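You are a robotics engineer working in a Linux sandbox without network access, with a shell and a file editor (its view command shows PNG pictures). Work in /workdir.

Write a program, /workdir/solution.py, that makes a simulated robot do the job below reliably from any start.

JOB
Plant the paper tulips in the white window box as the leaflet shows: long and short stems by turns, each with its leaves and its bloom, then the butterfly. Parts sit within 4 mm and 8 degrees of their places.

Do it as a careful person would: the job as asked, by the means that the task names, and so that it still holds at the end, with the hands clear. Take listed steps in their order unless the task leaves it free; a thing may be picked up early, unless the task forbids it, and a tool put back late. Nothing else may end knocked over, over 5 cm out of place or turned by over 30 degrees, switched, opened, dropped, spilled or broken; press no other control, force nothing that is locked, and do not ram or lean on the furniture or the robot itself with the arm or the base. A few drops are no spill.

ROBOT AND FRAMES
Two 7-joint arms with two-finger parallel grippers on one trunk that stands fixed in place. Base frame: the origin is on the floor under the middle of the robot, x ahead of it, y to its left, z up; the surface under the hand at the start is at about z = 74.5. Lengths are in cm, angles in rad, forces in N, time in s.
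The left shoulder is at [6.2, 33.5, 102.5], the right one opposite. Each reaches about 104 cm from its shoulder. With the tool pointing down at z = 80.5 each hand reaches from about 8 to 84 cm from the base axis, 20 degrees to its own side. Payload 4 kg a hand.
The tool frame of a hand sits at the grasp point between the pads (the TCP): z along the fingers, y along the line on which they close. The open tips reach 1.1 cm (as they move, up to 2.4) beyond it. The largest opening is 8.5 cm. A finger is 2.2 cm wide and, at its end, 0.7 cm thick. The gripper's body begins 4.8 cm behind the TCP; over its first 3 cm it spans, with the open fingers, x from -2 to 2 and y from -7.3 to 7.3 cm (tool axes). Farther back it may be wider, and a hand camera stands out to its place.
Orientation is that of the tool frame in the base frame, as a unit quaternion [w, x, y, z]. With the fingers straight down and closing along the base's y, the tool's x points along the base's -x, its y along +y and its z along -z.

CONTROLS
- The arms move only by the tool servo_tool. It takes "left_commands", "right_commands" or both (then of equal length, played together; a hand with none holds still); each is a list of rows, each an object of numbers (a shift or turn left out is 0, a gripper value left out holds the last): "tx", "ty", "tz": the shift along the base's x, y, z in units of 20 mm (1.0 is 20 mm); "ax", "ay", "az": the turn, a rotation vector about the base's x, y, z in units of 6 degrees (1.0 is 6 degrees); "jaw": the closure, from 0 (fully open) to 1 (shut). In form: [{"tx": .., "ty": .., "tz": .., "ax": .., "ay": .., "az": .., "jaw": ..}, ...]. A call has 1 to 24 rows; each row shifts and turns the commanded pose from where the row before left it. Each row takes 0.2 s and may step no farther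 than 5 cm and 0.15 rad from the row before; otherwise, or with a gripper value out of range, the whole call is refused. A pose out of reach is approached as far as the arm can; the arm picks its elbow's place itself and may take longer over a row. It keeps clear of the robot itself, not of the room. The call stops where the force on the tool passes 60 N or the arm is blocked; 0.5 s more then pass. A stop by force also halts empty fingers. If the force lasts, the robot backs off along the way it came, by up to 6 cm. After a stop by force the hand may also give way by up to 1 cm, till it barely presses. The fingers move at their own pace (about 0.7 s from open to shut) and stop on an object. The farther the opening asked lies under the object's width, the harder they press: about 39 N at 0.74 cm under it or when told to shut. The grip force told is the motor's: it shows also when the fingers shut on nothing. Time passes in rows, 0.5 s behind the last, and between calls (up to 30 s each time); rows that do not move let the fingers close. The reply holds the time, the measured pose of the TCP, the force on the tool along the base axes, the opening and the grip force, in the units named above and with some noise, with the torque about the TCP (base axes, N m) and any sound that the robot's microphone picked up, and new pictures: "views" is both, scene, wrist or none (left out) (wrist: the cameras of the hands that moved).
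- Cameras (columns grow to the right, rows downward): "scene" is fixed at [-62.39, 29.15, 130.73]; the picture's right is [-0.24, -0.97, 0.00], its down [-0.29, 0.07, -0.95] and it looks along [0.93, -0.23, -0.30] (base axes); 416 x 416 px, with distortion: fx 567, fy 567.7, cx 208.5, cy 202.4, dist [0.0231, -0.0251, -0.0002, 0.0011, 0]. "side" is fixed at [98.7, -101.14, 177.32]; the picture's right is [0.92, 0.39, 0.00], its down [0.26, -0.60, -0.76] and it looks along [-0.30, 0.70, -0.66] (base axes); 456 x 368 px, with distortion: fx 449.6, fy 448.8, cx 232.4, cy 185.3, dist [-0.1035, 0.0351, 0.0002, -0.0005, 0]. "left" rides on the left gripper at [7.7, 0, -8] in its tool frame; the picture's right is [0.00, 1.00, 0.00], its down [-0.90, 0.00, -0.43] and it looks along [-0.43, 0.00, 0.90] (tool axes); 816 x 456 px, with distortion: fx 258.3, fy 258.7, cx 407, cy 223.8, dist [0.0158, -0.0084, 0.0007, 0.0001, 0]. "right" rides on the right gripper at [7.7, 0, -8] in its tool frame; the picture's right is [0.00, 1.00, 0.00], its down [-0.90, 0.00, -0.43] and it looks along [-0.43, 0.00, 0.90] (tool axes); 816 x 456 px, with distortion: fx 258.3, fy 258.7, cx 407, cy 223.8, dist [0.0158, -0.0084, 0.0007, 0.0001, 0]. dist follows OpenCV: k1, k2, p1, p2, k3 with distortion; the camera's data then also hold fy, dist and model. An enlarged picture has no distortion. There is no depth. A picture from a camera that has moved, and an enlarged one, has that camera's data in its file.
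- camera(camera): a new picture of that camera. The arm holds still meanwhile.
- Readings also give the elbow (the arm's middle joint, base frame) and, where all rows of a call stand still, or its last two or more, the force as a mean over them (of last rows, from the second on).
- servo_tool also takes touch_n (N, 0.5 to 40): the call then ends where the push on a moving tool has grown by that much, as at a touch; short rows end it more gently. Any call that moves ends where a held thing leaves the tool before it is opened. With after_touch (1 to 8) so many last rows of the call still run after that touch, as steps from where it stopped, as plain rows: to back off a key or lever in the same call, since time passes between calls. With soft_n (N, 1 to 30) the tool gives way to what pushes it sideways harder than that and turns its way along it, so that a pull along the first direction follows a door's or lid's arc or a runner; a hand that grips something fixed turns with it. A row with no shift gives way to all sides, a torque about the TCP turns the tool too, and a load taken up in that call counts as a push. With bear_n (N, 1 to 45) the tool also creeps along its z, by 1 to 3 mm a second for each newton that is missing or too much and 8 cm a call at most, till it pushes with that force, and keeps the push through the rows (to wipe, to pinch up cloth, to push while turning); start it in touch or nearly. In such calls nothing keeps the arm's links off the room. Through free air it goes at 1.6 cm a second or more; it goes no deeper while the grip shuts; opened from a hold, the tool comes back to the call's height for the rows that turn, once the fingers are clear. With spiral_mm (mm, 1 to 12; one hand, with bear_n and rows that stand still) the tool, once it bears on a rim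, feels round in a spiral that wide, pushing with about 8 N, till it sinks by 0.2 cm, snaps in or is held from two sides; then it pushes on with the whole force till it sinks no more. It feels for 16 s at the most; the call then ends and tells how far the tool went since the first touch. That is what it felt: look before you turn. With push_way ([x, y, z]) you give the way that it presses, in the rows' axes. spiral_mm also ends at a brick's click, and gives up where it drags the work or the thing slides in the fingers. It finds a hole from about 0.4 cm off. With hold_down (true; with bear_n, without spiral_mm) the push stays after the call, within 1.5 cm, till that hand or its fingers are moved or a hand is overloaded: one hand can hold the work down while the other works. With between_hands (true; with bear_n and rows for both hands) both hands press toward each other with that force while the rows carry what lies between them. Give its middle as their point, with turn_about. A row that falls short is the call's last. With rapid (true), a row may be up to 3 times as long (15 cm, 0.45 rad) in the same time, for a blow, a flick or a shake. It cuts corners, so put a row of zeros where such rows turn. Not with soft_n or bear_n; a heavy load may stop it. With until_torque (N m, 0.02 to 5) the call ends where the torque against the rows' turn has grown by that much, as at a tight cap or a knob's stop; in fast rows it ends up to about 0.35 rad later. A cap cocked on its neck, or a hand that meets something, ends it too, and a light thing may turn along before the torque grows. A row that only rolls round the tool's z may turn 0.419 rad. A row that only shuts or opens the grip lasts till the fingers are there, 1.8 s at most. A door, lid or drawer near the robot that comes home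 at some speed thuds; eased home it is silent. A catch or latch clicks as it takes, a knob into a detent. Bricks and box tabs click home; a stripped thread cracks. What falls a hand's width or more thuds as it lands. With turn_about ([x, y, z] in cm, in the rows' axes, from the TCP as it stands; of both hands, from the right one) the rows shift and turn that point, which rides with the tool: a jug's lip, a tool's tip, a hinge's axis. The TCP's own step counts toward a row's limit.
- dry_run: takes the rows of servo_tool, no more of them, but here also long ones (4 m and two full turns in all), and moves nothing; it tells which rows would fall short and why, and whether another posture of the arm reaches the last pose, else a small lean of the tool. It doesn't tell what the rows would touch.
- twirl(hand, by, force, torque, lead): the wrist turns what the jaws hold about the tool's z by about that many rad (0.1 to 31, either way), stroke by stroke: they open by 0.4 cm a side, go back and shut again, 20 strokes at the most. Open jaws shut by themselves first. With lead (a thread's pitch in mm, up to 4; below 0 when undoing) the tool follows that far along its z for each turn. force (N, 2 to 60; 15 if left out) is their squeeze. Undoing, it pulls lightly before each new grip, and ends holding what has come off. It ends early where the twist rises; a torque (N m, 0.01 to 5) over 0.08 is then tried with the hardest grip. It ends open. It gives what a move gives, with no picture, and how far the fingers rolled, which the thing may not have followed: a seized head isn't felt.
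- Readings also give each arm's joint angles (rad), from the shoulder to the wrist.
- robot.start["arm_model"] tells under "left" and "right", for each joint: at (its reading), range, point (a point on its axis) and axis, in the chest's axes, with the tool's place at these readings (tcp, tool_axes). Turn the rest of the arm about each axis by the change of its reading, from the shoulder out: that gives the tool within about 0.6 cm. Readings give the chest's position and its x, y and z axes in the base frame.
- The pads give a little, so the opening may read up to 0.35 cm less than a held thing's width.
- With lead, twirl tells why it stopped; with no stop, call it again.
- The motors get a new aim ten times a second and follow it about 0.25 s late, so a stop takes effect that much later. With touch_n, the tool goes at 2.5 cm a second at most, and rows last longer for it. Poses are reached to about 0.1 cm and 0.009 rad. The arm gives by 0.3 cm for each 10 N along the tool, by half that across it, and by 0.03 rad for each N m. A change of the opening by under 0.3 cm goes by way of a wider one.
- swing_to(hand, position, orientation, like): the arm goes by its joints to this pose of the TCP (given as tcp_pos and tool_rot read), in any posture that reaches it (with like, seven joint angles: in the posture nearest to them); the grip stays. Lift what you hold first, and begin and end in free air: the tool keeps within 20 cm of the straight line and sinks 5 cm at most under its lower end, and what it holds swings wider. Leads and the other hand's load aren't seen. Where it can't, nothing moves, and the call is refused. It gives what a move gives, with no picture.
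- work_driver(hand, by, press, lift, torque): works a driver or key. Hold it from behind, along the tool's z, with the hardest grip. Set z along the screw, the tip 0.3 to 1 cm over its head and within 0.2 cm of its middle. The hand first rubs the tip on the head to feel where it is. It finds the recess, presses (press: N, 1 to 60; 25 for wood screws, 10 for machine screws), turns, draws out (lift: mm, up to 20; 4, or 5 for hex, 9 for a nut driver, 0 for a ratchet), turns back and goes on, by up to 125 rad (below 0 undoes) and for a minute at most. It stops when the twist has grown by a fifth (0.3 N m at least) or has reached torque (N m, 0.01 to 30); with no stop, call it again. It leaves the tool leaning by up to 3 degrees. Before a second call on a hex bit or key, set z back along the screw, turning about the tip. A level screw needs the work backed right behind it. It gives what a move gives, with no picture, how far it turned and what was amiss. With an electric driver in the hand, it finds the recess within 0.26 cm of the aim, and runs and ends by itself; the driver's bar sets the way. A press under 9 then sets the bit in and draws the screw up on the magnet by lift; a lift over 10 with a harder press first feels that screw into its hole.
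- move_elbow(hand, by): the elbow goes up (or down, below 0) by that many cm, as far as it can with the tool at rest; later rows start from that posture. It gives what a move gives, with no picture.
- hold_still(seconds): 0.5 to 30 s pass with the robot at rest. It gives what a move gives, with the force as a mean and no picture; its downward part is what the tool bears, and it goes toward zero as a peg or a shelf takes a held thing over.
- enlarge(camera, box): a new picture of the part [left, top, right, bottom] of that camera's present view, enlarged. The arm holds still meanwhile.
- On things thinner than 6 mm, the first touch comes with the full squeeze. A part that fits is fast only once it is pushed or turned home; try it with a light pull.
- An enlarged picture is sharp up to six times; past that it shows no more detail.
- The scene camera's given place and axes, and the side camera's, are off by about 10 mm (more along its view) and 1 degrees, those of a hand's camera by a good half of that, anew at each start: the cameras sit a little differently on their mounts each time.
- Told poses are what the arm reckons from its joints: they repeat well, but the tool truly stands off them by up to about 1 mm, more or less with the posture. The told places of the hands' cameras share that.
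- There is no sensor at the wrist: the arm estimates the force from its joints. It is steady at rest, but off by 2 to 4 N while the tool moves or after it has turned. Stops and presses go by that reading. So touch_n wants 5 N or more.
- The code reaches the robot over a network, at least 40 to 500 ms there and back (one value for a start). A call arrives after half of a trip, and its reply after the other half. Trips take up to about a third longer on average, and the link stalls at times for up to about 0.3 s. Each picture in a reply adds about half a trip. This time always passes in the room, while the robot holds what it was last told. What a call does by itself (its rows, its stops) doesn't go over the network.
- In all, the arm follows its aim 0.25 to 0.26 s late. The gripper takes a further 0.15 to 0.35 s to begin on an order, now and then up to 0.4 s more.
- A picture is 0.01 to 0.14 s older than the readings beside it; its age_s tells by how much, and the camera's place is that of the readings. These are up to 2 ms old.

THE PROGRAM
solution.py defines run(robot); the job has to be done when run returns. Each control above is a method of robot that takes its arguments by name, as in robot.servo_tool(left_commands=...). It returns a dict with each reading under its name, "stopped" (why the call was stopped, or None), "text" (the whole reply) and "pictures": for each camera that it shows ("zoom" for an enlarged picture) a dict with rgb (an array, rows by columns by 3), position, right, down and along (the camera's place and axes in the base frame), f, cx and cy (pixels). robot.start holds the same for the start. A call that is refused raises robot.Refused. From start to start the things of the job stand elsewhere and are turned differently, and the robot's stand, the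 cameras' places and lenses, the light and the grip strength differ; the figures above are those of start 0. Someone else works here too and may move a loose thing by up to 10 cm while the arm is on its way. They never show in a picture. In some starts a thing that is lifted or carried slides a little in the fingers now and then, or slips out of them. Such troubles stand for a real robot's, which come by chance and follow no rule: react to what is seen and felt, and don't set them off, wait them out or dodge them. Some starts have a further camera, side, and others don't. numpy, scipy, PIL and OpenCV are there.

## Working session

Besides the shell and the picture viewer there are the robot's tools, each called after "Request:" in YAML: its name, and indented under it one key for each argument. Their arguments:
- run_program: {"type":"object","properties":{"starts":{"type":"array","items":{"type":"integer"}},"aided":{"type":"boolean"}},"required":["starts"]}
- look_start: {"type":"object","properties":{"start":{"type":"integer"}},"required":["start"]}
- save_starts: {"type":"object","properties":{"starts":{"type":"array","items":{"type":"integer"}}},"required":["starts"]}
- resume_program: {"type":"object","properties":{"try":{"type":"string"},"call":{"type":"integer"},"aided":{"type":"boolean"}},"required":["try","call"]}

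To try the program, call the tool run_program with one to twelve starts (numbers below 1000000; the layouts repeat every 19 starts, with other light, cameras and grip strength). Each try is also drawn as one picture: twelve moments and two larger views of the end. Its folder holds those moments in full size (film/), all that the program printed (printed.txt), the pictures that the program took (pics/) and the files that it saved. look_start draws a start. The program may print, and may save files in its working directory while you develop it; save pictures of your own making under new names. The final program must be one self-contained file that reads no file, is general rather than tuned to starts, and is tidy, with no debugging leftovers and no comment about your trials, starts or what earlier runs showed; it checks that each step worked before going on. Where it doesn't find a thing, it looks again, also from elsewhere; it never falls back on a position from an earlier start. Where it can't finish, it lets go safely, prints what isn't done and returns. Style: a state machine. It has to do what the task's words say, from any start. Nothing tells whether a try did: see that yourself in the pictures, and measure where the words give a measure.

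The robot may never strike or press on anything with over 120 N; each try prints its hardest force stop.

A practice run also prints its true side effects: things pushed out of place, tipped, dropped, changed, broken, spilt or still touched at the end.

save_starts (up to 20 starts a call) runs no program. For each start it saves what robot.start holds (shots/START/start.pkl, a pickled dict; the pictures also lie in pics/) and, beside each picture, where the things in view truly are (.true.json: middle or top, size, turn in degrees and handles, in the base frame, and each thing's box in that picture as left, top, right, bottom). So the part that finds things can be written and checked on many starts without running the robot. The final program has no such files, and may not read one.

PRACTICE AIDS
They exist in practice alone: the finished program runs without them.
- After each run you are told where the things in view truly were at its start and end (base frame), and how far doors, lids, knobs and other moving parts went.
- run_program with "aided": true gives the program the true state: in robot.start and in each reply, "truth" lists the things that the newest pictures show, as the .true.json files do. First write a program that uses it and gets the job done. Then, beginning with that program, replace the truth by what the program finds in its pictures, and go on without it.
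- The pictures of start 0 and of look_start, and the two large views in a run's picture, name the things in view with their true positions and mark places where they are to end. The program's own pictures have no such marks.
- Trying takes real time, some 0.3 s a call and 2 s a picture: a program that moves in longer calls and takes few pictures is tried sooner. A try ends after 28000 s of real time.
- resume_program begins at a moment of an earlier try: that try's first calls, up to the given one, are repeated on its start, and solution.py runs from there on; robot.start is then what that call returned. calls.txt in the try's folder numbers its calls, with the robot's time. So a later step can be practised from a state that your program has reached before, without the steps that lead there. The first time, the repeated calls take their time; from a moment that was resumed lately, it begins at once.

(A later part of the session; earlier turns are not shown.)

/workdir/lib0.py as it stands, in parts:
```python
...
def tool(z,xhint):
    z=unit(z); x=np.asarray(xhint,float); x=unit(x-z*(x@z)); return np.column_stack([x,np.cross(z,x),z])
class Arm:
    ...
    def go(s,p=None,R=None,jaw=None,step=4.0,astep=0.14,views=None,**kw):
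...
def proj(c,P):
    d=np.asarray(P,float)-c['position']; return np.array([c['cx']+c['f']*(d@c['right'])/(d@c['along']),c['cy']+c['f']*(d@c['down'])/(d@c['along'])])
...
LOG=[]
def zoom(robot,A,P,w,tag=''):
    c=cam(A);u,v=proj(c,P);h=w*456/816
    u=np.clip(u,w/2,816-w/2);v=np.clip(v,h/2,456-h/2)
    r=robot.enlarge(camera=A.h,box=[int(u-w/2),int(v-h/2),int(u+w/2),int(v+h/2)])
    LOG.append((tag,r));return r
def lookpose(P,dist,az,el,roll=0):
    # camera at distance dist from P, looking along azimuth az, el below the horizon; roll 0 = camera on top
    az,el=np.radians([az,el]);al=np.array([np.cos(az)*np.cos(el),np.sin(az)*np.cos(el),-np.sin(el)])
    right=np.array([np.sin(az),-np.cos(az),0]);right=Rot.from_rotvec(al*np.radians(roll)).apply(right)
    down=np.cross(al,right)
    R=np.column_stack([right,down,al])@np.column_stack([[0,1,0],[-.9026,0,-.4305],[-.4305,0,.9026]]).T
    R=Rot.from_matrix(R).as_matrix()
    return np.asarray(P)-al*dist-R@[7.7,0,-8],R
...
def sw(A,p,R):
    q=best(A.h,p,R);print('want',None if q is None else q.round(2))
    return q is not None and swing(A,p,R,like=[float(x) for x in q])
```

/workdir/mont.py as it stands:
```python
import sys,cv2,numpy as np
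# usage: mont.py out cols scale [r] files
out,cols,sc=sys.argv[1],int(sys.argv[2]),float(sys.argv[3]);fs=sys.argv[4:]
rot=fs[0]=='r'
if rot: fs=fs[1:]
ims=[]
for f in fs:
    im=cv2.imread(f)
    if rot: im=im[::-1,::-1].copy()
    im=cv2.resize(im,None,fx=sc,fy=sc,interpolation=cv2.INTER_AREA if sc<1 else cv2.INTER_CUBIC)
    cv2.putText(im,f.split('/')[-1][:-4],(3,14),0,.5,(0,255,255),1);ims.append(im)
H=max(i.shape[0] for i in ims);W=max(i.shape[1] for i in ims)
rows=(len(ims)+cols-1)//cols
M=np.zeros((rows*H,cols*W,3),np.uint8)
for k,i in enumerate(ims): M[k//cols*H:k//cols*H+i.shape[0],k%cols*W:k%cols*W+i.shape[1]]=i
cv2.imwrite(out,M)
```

View /workdir/tmp/a.png

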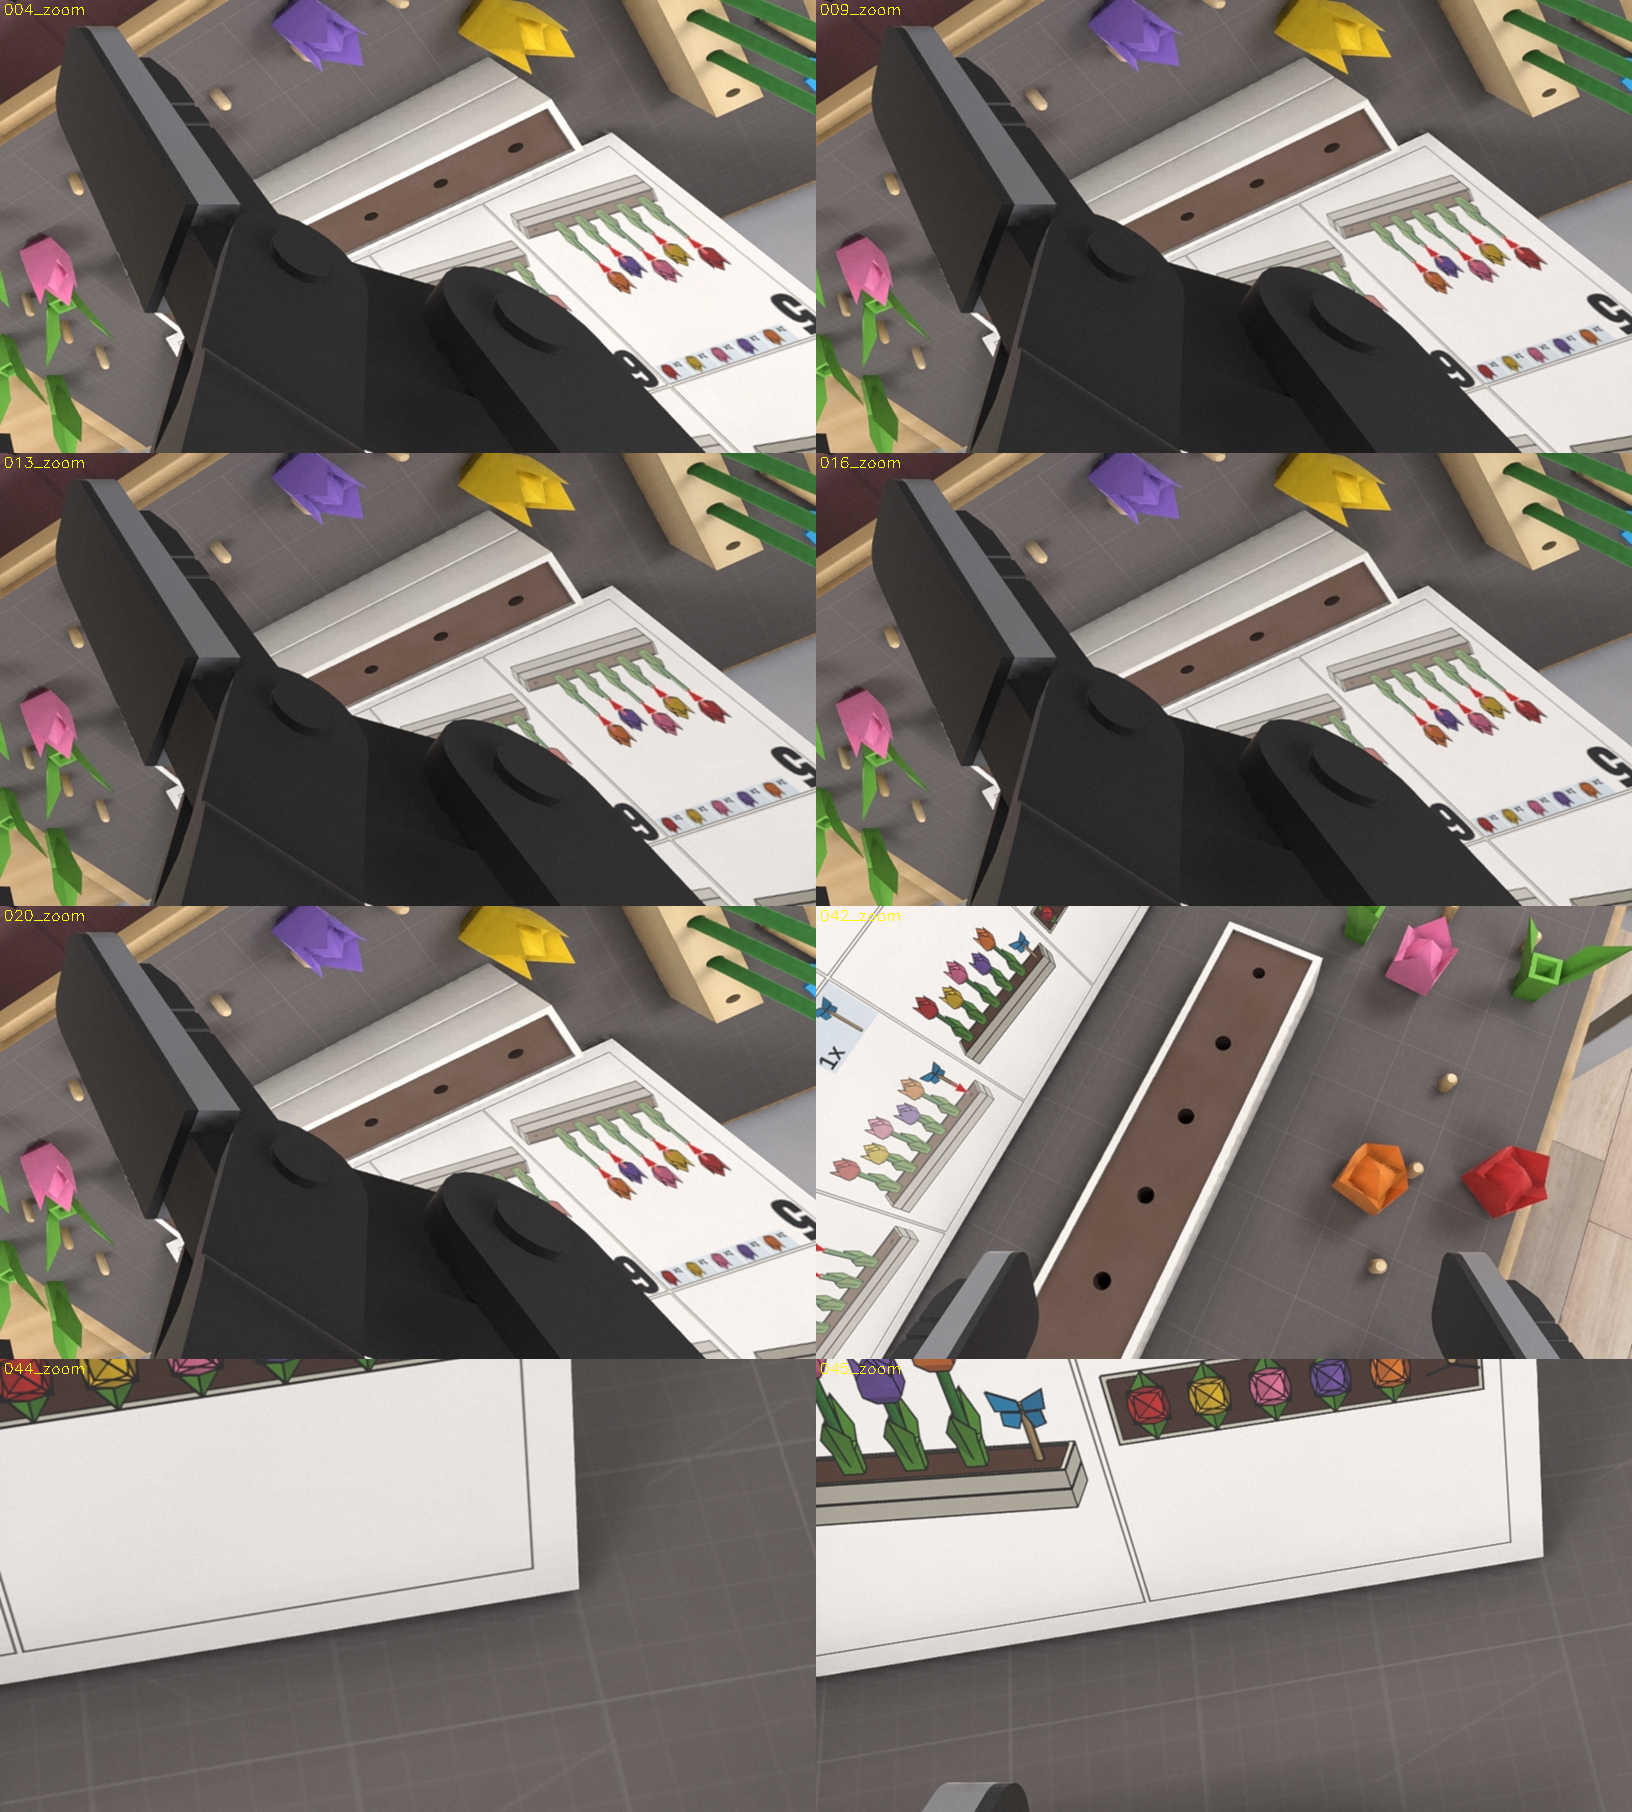

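```bash
cd /workdir; cat > tmp/cal.py <<'E'
import sys;sys.path.insert(0,'/workdir')
from lib0 import *
from scipy.optimize import least_squares
np.set_printoptions(precision=3,suppress=True,linewidth=150)
L=pickle.load(open('runs/005_start9/log.pkl','rb'))
obs=[]
for k,(t,r) in enumerate(L):
    if t!='box': continue
    c=r['pictures']['zoom'];w=L[k-1][1]
    if not obs: print(r.keys(),{a:b for a,b in c.items() if a!='rgb'},{a:b for a,b in w['pictures']['right'].items() if a!='rgb'},w['right_tcp_pos'],w['right_tool_rot'])
    g=c['rgb'].astype(np.float32).sum(2)/3
    bg=cv2.medianBlur(g.astype(np.uint8),41).astype(np.float32)
    m=(g<0.62*bg).astype(np.uint8)
    n,lab,st,ce=cv2.connectedComponentsWithStats(m)
    hs=[]
    for j in range(6):
        P=np.array([70.3,-18.7,79.6])+(j-2.5)*5.2*np.array([.7071,-.7071,0])
        uv=proj(c,P)
        d=np.linalg.norm(ce-uv,axis=1)+1000*((st[:,4]<50)|(st[:,4]>500));i=d.argmin()
        hs.append((j,round(d[i]),st[i,4]))
        if d[i]<40: obs.append((len(L)*0+k,j,ce[i],c,st[i,4]))
    print(hs)
def res(x):
    dp,dr,H=x[:3],x[3:6],x[6:].reshape(6,3);o=[]
    for k,j,uv,c,a in obs:
        Rc=np.column_stack([c['right'],c['down'],c['along']]);p=c['position']+Rc@dp;Rc=Rc@Rot.from_rotvec(dr).as_matrix()
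        d=Rc.T@(H[j]-p);o+=list((np.array([c['cx'],c['cy']])+c['f']*d[:2]/d[2]-uv))
    return np.r_[o,dp/.5*.3,dr/.01*.3]
x0=np.r_[np.zeros(6),np.array([np.array([70.3,-18.7,79.6])+(j-2.5)*5.2*np.array([.7071,-.7071,0]) for j in range(6)]).ravel()]
s=least_squares(res,x0,loss='soft_l1');print(s.x[:3],np.degrees(s.x[3:6]));H=s.x[6:].reshape(6,3);print(H,np.linalg.norm(np.diff(H,axis=0),axis=1));print(s.fun[:-6].reshape(-1,2).T.round(1))
for k,j,uv,c,a in obs:
    d=H[j]-c['position'];z=d@c['along'];print(j,round(2*np.sqrt(a*z**3/c['f']**2/abs(d[2])/np.pi),2),end='; ')
E
python3 tmp/cal.py
```

```text
dict_keys(['stopped', 'text', '2.04 times; it has an f, cx and cy of its own', 'pictures']) {'position': array([ 65.64, -23.33, 114.48]), 'right': array([ 0.707, -0.707,  0.001]), 'down': array([-0.696, -0.696, -0.18 ]), 'along': array([ 0.128,  0.127, -0.984]), 'f': 526.3, 'cx': 408.0, 'cy': 225.0, 'age_s': 0.039} {'position': array([ 65.64, -23.33, 114.48]), 'right': array([ 0.707, -0.707,  0.001]), 'down': array([-0.696, -0.695, -0.18 ]), 'along': array([ 0.128,  0.127, -0.984]), 'f': 258.3, 'cx': 407.0, 'cy': 223.8, 'fy': 258.7, 'dist': array([ 0.016, -0.008,  0.001,  0.   ,  0.   ]), 'model': 'radial', 'age_s': 0.045} [64.48, -24.37, 103.42] [-0.117, 0.879, 0.364, 0.285]
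[(0, 53, np.int32(175)), (1, 54, np.int32(175)), (2, 51, np.int32(176)), (3, 48, np.int32(180)), (4, 46, np.int32(179)), (5, 42, np.int32(119))]
dict_keys(['stopped', 'text', '2.03 times; it has an f, cx and cy of its own', 'pictures']) {'position': array([ 59.19, -19.03, 110.19]), 'right': array([-0.002, -1.   ,  0.001]), 'down': array([-0.942,  0.001, -0.337]), 'along': array([ 0.337, -0.001, -0.942]), 'f': 524.1, 'cx': 408.0, 'cy': 228.0, 'age_s': 0.043} {'position': array([ 59.2 , -19.08, 110.21]), 'right': array([-0.002, -1.   , -0.001]), 'down': array([-0.942,  0.002, -0.337]), 'along': array([ 0.337, -0.   , -0.942]), 'f': 258.3, 'cx': 407.0, 'cy': 223.8, 'fy': 258.7, 'dist': array([ 0.016, -0.008,  0.001,  0.   ,  0.   ]), 'model': 'radial', 'age_s': 0.053} [59.41, -18.98, 99.06] [0.0, 0.923, -0.001, 0.384]
[(0, 43, np.int32(144)), (1, 58, np.int32(226)), (2, 58, np.int32(203)), (3, 52, np.int32(203)), (4, 46, np.int32(176)), (5, 40, np.int32(101))]
[(0, 54, np.int32(154)), (1, 54, np.int32(170)), (2, 54, np.int32(182)), (3, 53, np.int32(196)), (4, 53, np.int32(216)), (5, 18, np.int32(58))]
[(0, 59, np.int32(185)), (1, 57, np.int32(186)), (2, 56, np.int32(186)), (3, 54, np.int32(190)), (4, 52, np.int32(191)), (5, 14, np.int32(71))]
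[(0, 54, np.int32(267)), (1, 57, np.int32(260)), (2, 61, np.int32(249)), (3, 61, np.int32(249)), (4, 56, np.int32(238)), (5, 50, np.int32(152))]
[(0, 66, np.int32(268)), (1, 70, np.int32(264)), (2, 65, np.int32(264)), (3, 61, np.int32(258)), (4, 57, np.int32(256)), (5, 41, np.int32(101))]
[(0, 54, np.int32(256)), (1, 55, np.int32(227)), (2, 56, np.int32(199)), (3, 53, np.int32(199)), (4, 46, np.int32(183)), (5, 40, np.int32(104))]
[ 0.844 -0.97  16.132] [-0.358 -1.082  0.125]
[[ 46.645   8.842 102.547]
 [ 64.785 -13.185  79.6  ]
 [ 68.462 -16.862  79.6  ]
 [ 72.138 -20.538  79.6  ]
 [ 75.815 -24.215  79.6  ]
 [ 76.127 -23.071  79.567]] [36.617  5.2    5.2    5.2    1.187]
[[ 8.2 -0.  -0.1 -1.6]
 [ 4.2 -0.1 -0.3 -0.8]]
5 0.79; 5 0.53; 5 0.61; 5 0.81; 
```

```bash
cd /workdir; sed -i 's/70.3,-18.7,79.6/72.9,-16.2,79.6/g' tmp/cal.py; sed -i 's/if not obs: print/if 0: print/' tmp/cal.py; python3 tmp/cal.py
```

```text
[(0, 36, np.int32(175)), (1, 42, np.int32(176)), (2, 39, np.int32(176)), (3, 33, np.int32(180)), (4, 27, np.int32(179)), (5, 19, np.int32(119))]
[(0, 21, np.int32(144)), (1, 46, np.int32(226)), (2, 47, np.int32(226)), (3, 37, np.int32(203)), (4, 29, np.int32(176)), (5, 20, np.int32(101))]
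[(0, 32, np.int32(170)), (1, 40, np.int32(182)), (2, 40, np.int32(182)), (3, 35, np.int32(196)), (4, 29, np.int32(216)), (5, 19, np.int32(151))]
[(0, 35, np.int32(186)), (1, 43, np.int32(186)), (2, 44, np.int32(186)), (3, 37, np.int32(190)), (4, 29, np.int32(191)), (5, 18, np.int32(124))]
[(0, 35, np.int32(267)), (1, 41, np.int32(260)), (2, 47, np.int32(249)), (3, 49, np.int32(249)), (4, 40, np.int32(238)), (5, 30, np.int32(152))]
[(0, 41, np.int32(268)), (1, 48, np.int32(264)), (2, 45, np.int32(264)), (3, 37, np.int32(258)), (4, 29, np.int32(256)), (5, 18, np.int32(166))]
[(0, 40, np.int32(256)), (1, 43, np.int32(227)), (2, 47, np.int32(199)), (3, 40, np.int32(199)), (4, 32, np.int32(183)), (5, 24, np.int32(104))]
[ 0.026 -0.057  0.232] [ 0.27  -0.778 -1.007]
[[ 64.328  -9.04   79.788]
 [ 67.801 -17.306  87.902]
 [ 68.344 -12.966  79.934]
 [ 72.32  -16.801  79.961]
 [ 76.318 -20.626  79.966]
 [ 80.433 -24.607  80.028]] [12.093  9.09   5.524  5.533  5.727]
[[ -0.6  -0.   -0.1  -0.2   0.1  35.3  -0.2  -0.3  -0.2  -0.4   0.    0.   -0.2  -0.2  -0.3   0.2   0.6   0.5   0.3  -0.4  -0.1  -0.2  -0.1   0.3
   -0.4   0.3   0.5]
 [ -0.2   0.    0.1  -0.1   0.1 -31.   -0.2  -0.3  -0.1   0.1   0.   -0.   -0.1  -0.2  -0.3   0.6   0.2   0.3   0.4   0.2   0.4  -0.1  -0.1  -0.1
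    0.7   0.1  -0.2]]
0 1.03; 2 1.03; 3 1.04; 4 1.04; 5 0.85; 0 0.78; 3 1.05; 4 1.04; 5 0.84; 0 1.04; 1 0.76; 2 1.04; 3 1.04; 4 1.05; 5 0.85; 0 1.03; 3 1.04; 4 1.04; 5 0.84; 0 1.05; 5 0.85; 3 1.05; 4 1.05; 5 0.86; 0 1.04; 4 1.05; 5 0.84; 
```

```bash
cd /workdir; sed -i 's/72.9,-16.2,79.6/70.4,-14.9,79.9/g; s/\*5\.2\*/*5.55*/g; s/if d\[i\]<40/if d[i]<20/' tmp/cal.py; python3 tmp/cal.py
```

```text
[(0, 8, np.int32(178)), (1, 7, np.int32(175)), (2, 7, np.int32(176)), (3, 7, np.int32(180)), (4, 7, np.int32(179)), (5, 11, np.int32(119))]
[(0, 30, np.int32(363)), (1, 7, np.int32(256)), (2, 7, np.int32(226)), (3, 7, np.int32(203)), (4, 7, np.int32(176)), (5, 9, np.int32(101))]
[(0, 7, np.int32(154)), (1, 7, np.int32(170)), (2, 7, np.int32(182)), (3, 7, np.int32(196)), (4, 8, np.int32(216)), (5, 13, np.int32(151))]
[(0, 6, np.int32(185)), (1, 6, np.int32(186)), (2, 6, np.int32(186)), (3, 6, np.int32(190)), (4, 7, np.int32(191)), (5, 11, np.int32(124))]
[(0, 97, np.int32(267)), (1, 8, np.int32(267)), (2, 7, np.int32(260)), (3, 7, np.int32(249)), (4, 6, np.int32(238)), (5, 6, np.int32(152))]
[(0, 7, np.int32(273)), (1, 7, np.int32(268)), (2, 7, np.int32(264)), (3, 8, np.int32(258)), (4, 9, np.int32(256)), (5, 13, np.int32(166))]
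[(0, 103, np.int32(256)), (1, 7, np.int32(256)), (2, 7, np.int32(227)), (3, 6, np.int32(199)), (4, 6, np.int32(183)), (5, 7, np.int32(104))]
[ 0.028 -0.074  0.409] [ 0.241 -0.784 -1.013]
[[ 60.4    -5.317  79.842]
 [ 64.37   -9.159  79.886]
 [ 68.342 -12.982  79.91 ]
 [ 72.311 -16.806  79.945]
 [ 76.282 -20.617  79.971]
 [ 80.374 -24.573  80.028]] [5.525 5.512 5.512 5.504 5.692]
[[-0.1 -0.2 -0.2 -0.1 -0.2 -0.  -0.4 -0.3 -0.3 -0.3 -0.2 -0.3 -0.3 -0.2 -0.2 -0.1 -0.3  0.1  0.4  0.6  0.6  0.6  0.4 -0.2 -0.2 -0.2 -0.1 -0.1  0.2
  -0.1 -0.1 -0.2 -0.   0.3  0.3  0.4  0.4  0.3  0.5]
 [-0.1  0.   0.1  0.1 -0.   0.1 -0.3 -0.2 -0.2 -0.3 -0.1 -0.1  0.1 -0.  -0.1 -0.1 -0.3  0.1  0.2  0.2  0.3  0.2  0.4 -0.1 -0.   0.   0.2  0.3  0.1
   0.  -0.2 -0.2 -0.1 -0.   0.1  0.1  0.   0.  -0.1]]
0 1.04; 1 1.03; 2 1.03; 3 1.04; 4 1.04; 5 0.85; 1 1.04; 2 1.04; 3 1.05; 4 1.04; 5 0.83; 0 1.02; 1 1.04; 2 1.04; 3 1.04; 4 1.05; 5 0.85; 0 1.02; 1 1.02; 2 1.02; 3 1.04; 4 1.04; 5 0.84; 1 1.05; 2 1.05; 3 1.05; 4 1.04; 5 0.85; 0 1.05; 1 1.05; 2 1.05; 3 1.05; 4 1.05; 5 0.86; 1 1.04; 2 1.04; 3 1.04; 4 1.05; 5 0.84; 
```

```bash
cd /workdir; cat lib0.py > solution.py; cat >> solution.py <<'E'
def run(robot):
    t0=time.time()
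    A=Arm(robot,'right');B=Arm(robot,'left')
    C=np.array([70.4,-14.9,80.]);u=np.array([.7071,-.7071,0]);v=np.array([.7071,.7071,0]);z=np.array([0,0,1.])
    p,R=lookpose(C,45,0,70);sw(A,p,R)
    B.go([72,12,116],tool([0,0,-1],[-1,0,0]))
    G=np.array([72,12,124])
    p,R=lookpose(G,36,50,25);A.go(p,R);print(A.p-p)
    a=np.radians(50)
    B.go(R=tool([0,0,-1],[-np.sin(a),np.cos(a),0]))
    zoom(robot,A,G,330,'gside');LOG.append(('B',B.rep))
    B.go(R=tool([0,0,-1],[-np.cos(a),-np.sin(a),0]))
    for j in (0,.45,.76,1):
        B.go(jaw=j);r=robot.hold_still(seconds=1);zoom(robot,A,G,330,'gfront');LOG.append(('B',B.rep))
    B.go([40,40,112],tool([0,0,-1],[-1,0,0]),jaw=0)
    def view(P,d,az,el,roll,w,tag):
        p,R=lookpose(P,d,az,el,roll);A.go(p,R);print(tag,A.rep['right_joint angles'],A.rep['right_elbow'],(A.p-p).round(1))
        zoom(robot,A,P,w,tag)
    for d,az,el,roll in ((36,45,80,0),(36,-45,55,0),(36,0,50,0),(36,45,50,0),(36,100,65,0),(28,20,90,0),(36,-20,100,0),(36,70,100,0)):
        view(C,d,az,el,roll,440,'box')
    view(C+u*14+v*15+z*4.5,22,35,70,0,140,'above')
    view(C+v*15+z*8,50,45,60,0,500,'sheet')
    view(C+v*15+z*8,50,0,45,0,500,'sheet')
    view(C+v*15+z*8,50,-20,70,0,500,'sheet')
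    K=np.array([47.9,1.9,80])
    view(K,40,45,70,0,420,'rack');view(K,40,90,55,0,420,'rack');view(K,40,0,80,0,420,'rack')
    P=np.array([74.5,-44.5,78.9])
    view(P,25,0,70,0,140,'leaf');view(P,22,-39,45,0,140,'leaf');view(P,22,51,45,0,140,'leaf');view(P,22,6,45,0,140,'leaf');view(P,22,6,95,0,140,'leaf')
    P=np.array([61.8,-34.8,77.9])
    view(P,22,13,90,0,140,'bloom');view(P,22,13,45,0,140,'bloom');view(P,22,-32,45,0,140,'bloom');view(P,22,58,45,0,140,'bloom')
    A.go(A.p+[0,0,15]);A.go([50,-40,110])
    A=B;P=np.array([54.3,18.5,75.6]);p,R=lookpose(P,45,-20,70);sw(A,p,R)
    view(P,30,-20,90,0,140,'fly');view(P,30,-20,55,0,140,'fly');view(P,30,-70,55,0,140,'fly');view(P,30,25,60,0,140,'fly')
    pickle.dump(LOG,open('log.pkl','wb'))
E
```

```text
(no output)
```

Request:
run_program:
  starts: [9]

```text
start 9: the program ran to its end; ended at 134 s after 78 calls; force stops 0; side effects: none; picture: runs/006_start9/film.png
truly, at the start (base frame, cm): long paper stem middle [46.1, 0.2, 83.4], turned -45.0 degrees; paper leaf pair middle [74.5, -44.5, 78.9], turned 141.0 degrees; red paper tulip middle [61.8, -34.8, 77.9], turned -77.0 degrees; short paper stem middle [39.1, -6.9, 81.9], turned -45.0 degrees; paper leaf pair middle [93.4, -50.5, 74.5], turned 133.0 degrees; yellow paper tulip middle [51.2, -7.9, 77.9], turned -10.0 degrees; long paper stem middle [49.7, 3.7, 83.4], turned -45.0 degrees; paper leaf pair middle [83.4, -34.6, 78.9], turned -141.0 degrees; pink paper tulip middle [78.4, -36.7, 77.9], turned -141.0 degrees; short paper stem middle [42.6, -3.4, 81.9], turned -45.0 degrees; paper leaf pair middle [94.6, -38.3, 78.9], turned -129.0 degrees; purple paper tulip middle [51.3, -21.6, 77.9], turned 148.0 degrees;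 long paper stem middle [53.2, 7.2, 83.4], turned -45.0 degrees; paper leaf pair middle [102.1, -31.7, 78.9], turned 92.0 degrees; orange paper tulip middle [64.9, -26.7, 77.9], turned 122.0 degrees; blue butterfly pick middle [54.3, 18.5, 75.6], turned 153.0 degrees
truly, at the end (base frame, cm): long paper stem middle [46.1, 0.2, 83.4], turned -45.0 degrees; paper leaf pair middle [74.5, -44.5, 78.9], turned 141.0 degrees; red paper tulip middle [67.2, -32.2, 77.9], turned -64.0 degrees; short paper stem middle [39.1, -6.9, 81.9], turned -45.0 degrees; paper leaf pair middle [93.4, -50.5, 74.5], turned 133.0 degrees; yellow paper tulip middle [51.2, -7.9, 77.9], turned -10.0 degrees; long paper stem middle [49.7, 3.7, 83.4], turned -45.0 degrees; paper leaf pair middle [83.4, -34.6, 78.9], turned -141.0 degrees; pink paper tulip middle [78.4, -36.7, 77.9], turned -140.0 degrees; short paper stem middle [42.6, -3.4, 81.9], turned -45.0 degrees; paper leaf pair middle [94.6, -38.3, 78.9], turned -129.0 degrees; purple paper tulip middle [51.3, -21.6, 77.9], turned 148.0 degrees; long paper stem middle [53.2, 7.2, 83.4], turned -45.0 degrees; paper leaf pair middle [102.1, -31.7, 78.9], turned 93.0 degrees; orange paper tulip middle [64.9, -26.7, 77.9], turned 122.0 degrees; blue butterfly pick middle [54.3, 18.5, 75.6], turned 153.0 degrees
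 2.175, 1.731, -2.403] [38.79, -37.1, 128.52] [-5.3 12.8 -0. ]
box [3.06, -0.553, 2.267, 2.531, 2.377, 1.216, -2.628] [27.8, -33.21, 138.5] [-20.2  12.7  -4.1]
box [2.733, -0.812, 1.96, 1.489, 1.002, 0.967, -0.578] [34.21, -43.69, 131.88] [-0. -0. -0.]
box [3.061, -0.986, 1.773, 0.841, 1.253, 1.662, -1.002] [40.8, -34.51, 126.19] [-0.5 -0.1 -1. ]
box [3.037, -1.105, 1.51, 0.545, 1.175, 1.787, 0.665] [43.21, -35.79, 122.0] [-0.  -0.1  0. ]
above [2.665, -1.361, 1.545, 1.155, 1.466, 0.892, -0.11] [43.02, -50.8, 111.9] [-0. -0. -0.]
sheet [2.26, -1.056, 1.072, 1.511, 1.124, 1.072, -0.106] [29.81, -60.49, 123.71] [-0.  -0.1  0.1]
sheet [1.948, 0.312, 1.101, 2.084, 1.508, 0.649, -2.182] [1.9, -20.09, 142.31] [ 0.1 -0.  -0.1]
sheet [0.948, 0.716, 0.445, 0.51, 0.367, 1.504, -0.946] [22.71, -10.8, 134.08] [ 0.   0.1 -0. ]
rack [1.414, -0.283, 0.689, 2.293, 0.337, 0.288, -0.171] [4.9, -44.3, 142.99] [-0.  -0.  -0.1]
rack [2.093, -1.361, 1.339, 1.85, 0.532, 0.963, 0.913] [27.3, -68.09, 111.89] [0.  0.1 0.1]
rack [1.393, 0.192, 0.295, 1.714, 0.585, 1.018, -1.37] [8.01, -25.01, 143.71] [ 0.  -0.1  0. ]
leaf [-0.4, 0.548, -0.141, 1.969, 0.862, -0.195, -0.6] [25.92, -42.0, 138.4] [ 0.  0. -0.]
leaf [1.03, 1.328, 1.061, 2.028, -0.721, -0.318, -0.73] [27.8, 1.69, 112.08] [-0.1  0.   0.2]
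leaf [-0.403, 1.332, 0.827, 1.21, 1.246, -1.897, -0.777] [43.41, -49.8, 112.01] [-0.1  0.  -0.1]
leaf [-0.059, 1.066, 0.595, 2.244, 0.572, -1.562, -0.401] [42.9, -35.81, 122.48] [-0.  -0.1 -0. ]
leaf [0.274, 0.944, 1.082, 1.304, 2.018, -1.143, -2.157] [39.4, -24.49, 126.72] [ 0.   0.  -0.1]
bloom [0.569, 0.646, 1.065, 1.965, 1.89, -0.813, -1.714] [28.2, -19.81, 135.7] [ 0. -0. -0.]
bloom [-0.099, 0.752, 0.412, 2.531, 0.726, -1.229, -0.171] [34.69, -36.4, 133.01] [2.3 0.4 2. ]
bloom [-0.255, 0.724, 0.182, 2.531, 0.635, -1.133, -0.04] [32.9, -40.58, 133.91] [ 0.9 -7.4  2. ]
bloom [-0.686, 1.079, 0.176, 1.649, 1.836, -1.485, -0.375] [34.4, -56.91, 122.3] [0. 0. 0.]
want [ 0.32 -0.37  0.11  2.37 -0.2   0.35  0.32]
swing None 122.3 [-0.02  0.   -0.06] [0.311, -0.372, 0.112, 2.381, -0.208, 0.349, 0.325] [-8.31, 38.21, 141.69]
fly [-0.689, 0.457, 0.211, 1.812, 1.963, -1.646, -0.794] [20.1, -45.3, 140.2] [ 0. -0. -0.]
fly [-0.689, 0.457, 0.211, 1.81, 1.963, -1.646, -0.794] [20.1, -45.3, 140.2] [ 4.9 -1.7  2.8]
fly [-0.689, 0.457, 0.211, 1.812, 1.963, -1.646, -0.794] [20.1, -45.3, 140.2] [-0.4  0.   0. ]
fly [-0.689, 0.457, 0.211, 1.81, 1.963, -1.646, -0.794] [20.1, -45.3, 140.2] [ 4.8 12.6 -0.8]
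```

```bash
cd /workdir; cd runs/006*/pics; ls *.png | tr '\n' ' '; python3 /workdir/mont.py /workdir/tmp/a.png 2 1 $(ls *_zoom.png | head -4) $(ls *_zoom.png | sed -n '14,17p')
```

```text
000_left.png 000_right.png 000_scene.png 000_side.png 007_zoom.png 012_zoom.png 015_zoom.png 019_zoom.png 023_zoom.png 027_zoom.png 029_zoom.png 032_zoom.png 034_zoom.png 036_zoom.png 039_zoom.png 041_zoom.png 044_zoom.png 046_zoom.png 049_zoom.png 051_zoom.png 054_zoom.png 056_zoom.png 059_zoom.png 061_zoom.png 064_zoom.png 066_zoom.png 069_zoom.png 071_zoom.png 074_zoom.png 076_zoom.png 079_zoom.png 081_zoom.png 083_zoom.png 090_zoom.png 092_zoom.png 095_zoom.png 097_zoom.png 
```

View /workdir/tmp/a.png

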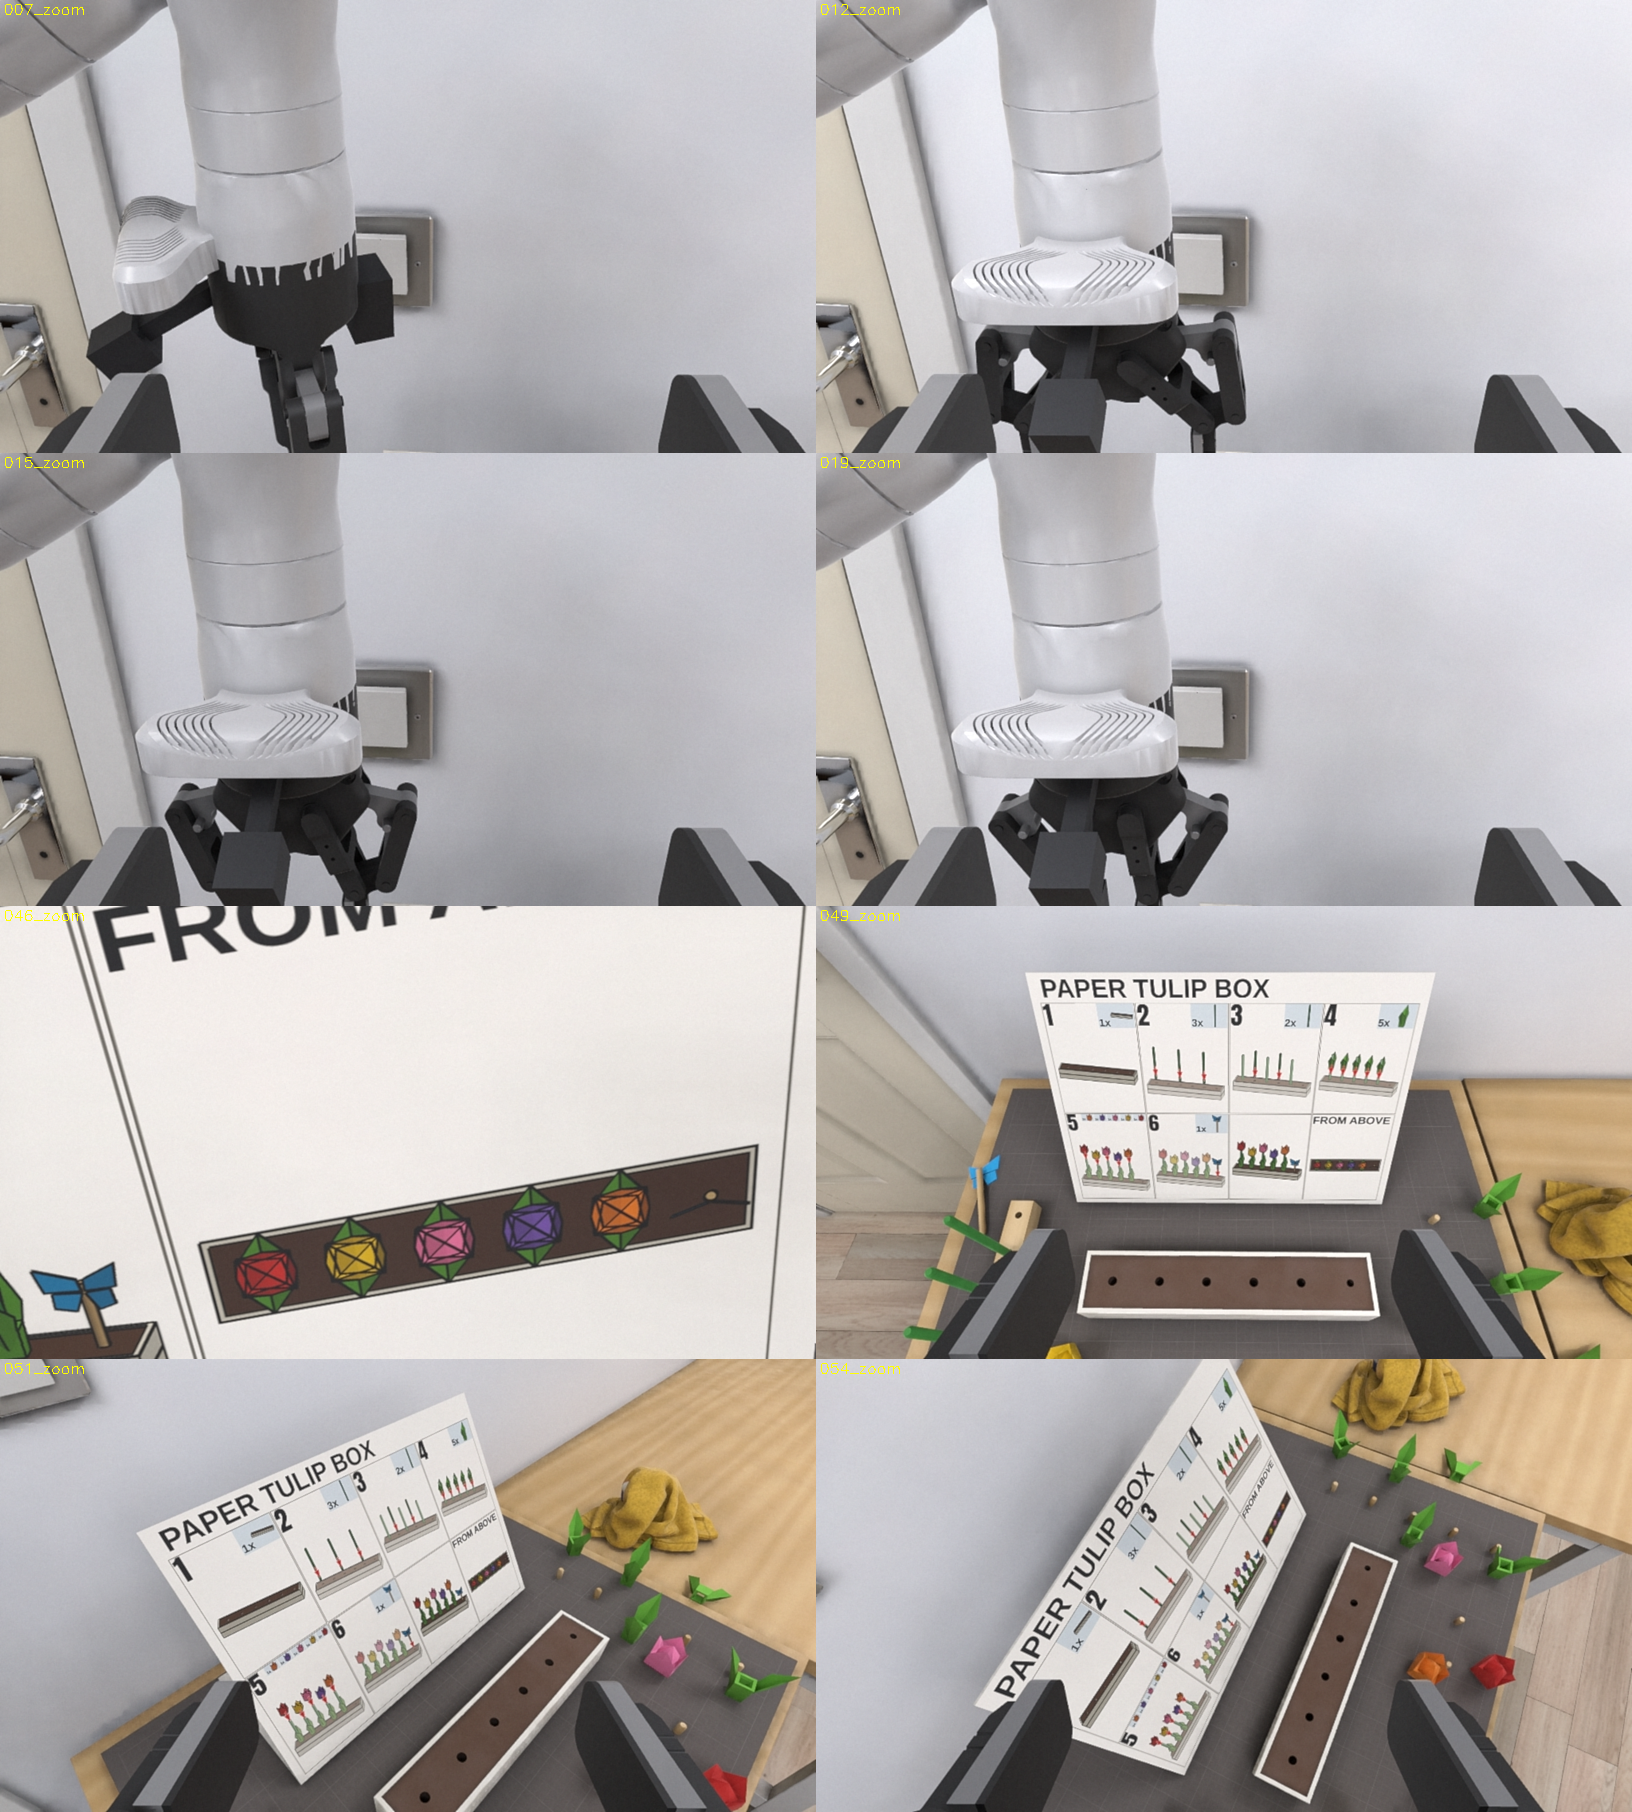

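```bash
cd /workdir/runs/006*/pics; python3 /workdir/mont.py /workdir/tmp/a.png 2 1 064*png 066*png 069*png 071*png 074*png 076*png 079*png 083*png;  python3 /workdir/mont.py /workdir/tmp/b.png 2 1 056*png 059*png 090*png 095*png; head -12 ../printed.txt
```

```text
want [ 0.59  0.08 -0.    1.86  0.74  0.63 -1.07]
swing None 4.7 [-0.03  0.04  0.02] [0.469, 0.087, -0.126, 1.857, 0.756, 0.639, -1.084] [9.41, -31.89, 144.39]
[ 0.01706642 -0.02570688 -0.124231  ]
box [2.346, -0.857, 1.637, 1.566, 0.81, 0.899, 0.079] [28.79, -54.59, 130.48] [-0.  0.  0.]
box [3.058, -0.934, 1.698, 1.833, 1.812, 1.63, -1.841] [39.4, -34.49, 127.98] [ 2.7 -7.1  2.3]
box [3.037, -0.944, 1.785, 2.506, 2.129, 1.801, -2.428] [39.69, -35.2, 127.59] [-0.  -0.1  0. ]
box [2.979, -0.918, 1.792, 2.529, 2.175, 1.731, -2.403] [38.79, -37.1, 128.52] [-5.3 12.8 -0. ]
box [3.06, -0.553, 2.267, 2.531, 2.377, 1.216, -2.628] [27.8, -33.21, 138.5] [-20.2  12.7  -4.1]
box [2.733, -0.812, 1.96, 1.489, 1.002, 0.967, -0.578] [34.21, -43.69, 131.88] [-0. -0. -0.]
box [3.061, -0.986, 1.773, 0.841, 1.253, 1.662, -1.002] [40.8, -34.51, 126.19] [-0.5 -0.1 -1. ]
box [3.037, -1.105, 1.51, 0.545, 1.175, 1.787, 0.665] [43.21, -35.79, 122.0] [-0.  -0.1  0. ]
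above [2.665, -1.361, 1.545, 1.155, 1.466, 0.892, -0.11] [43.02, -50.8, 111.9] [-0. -0. -0.]
```

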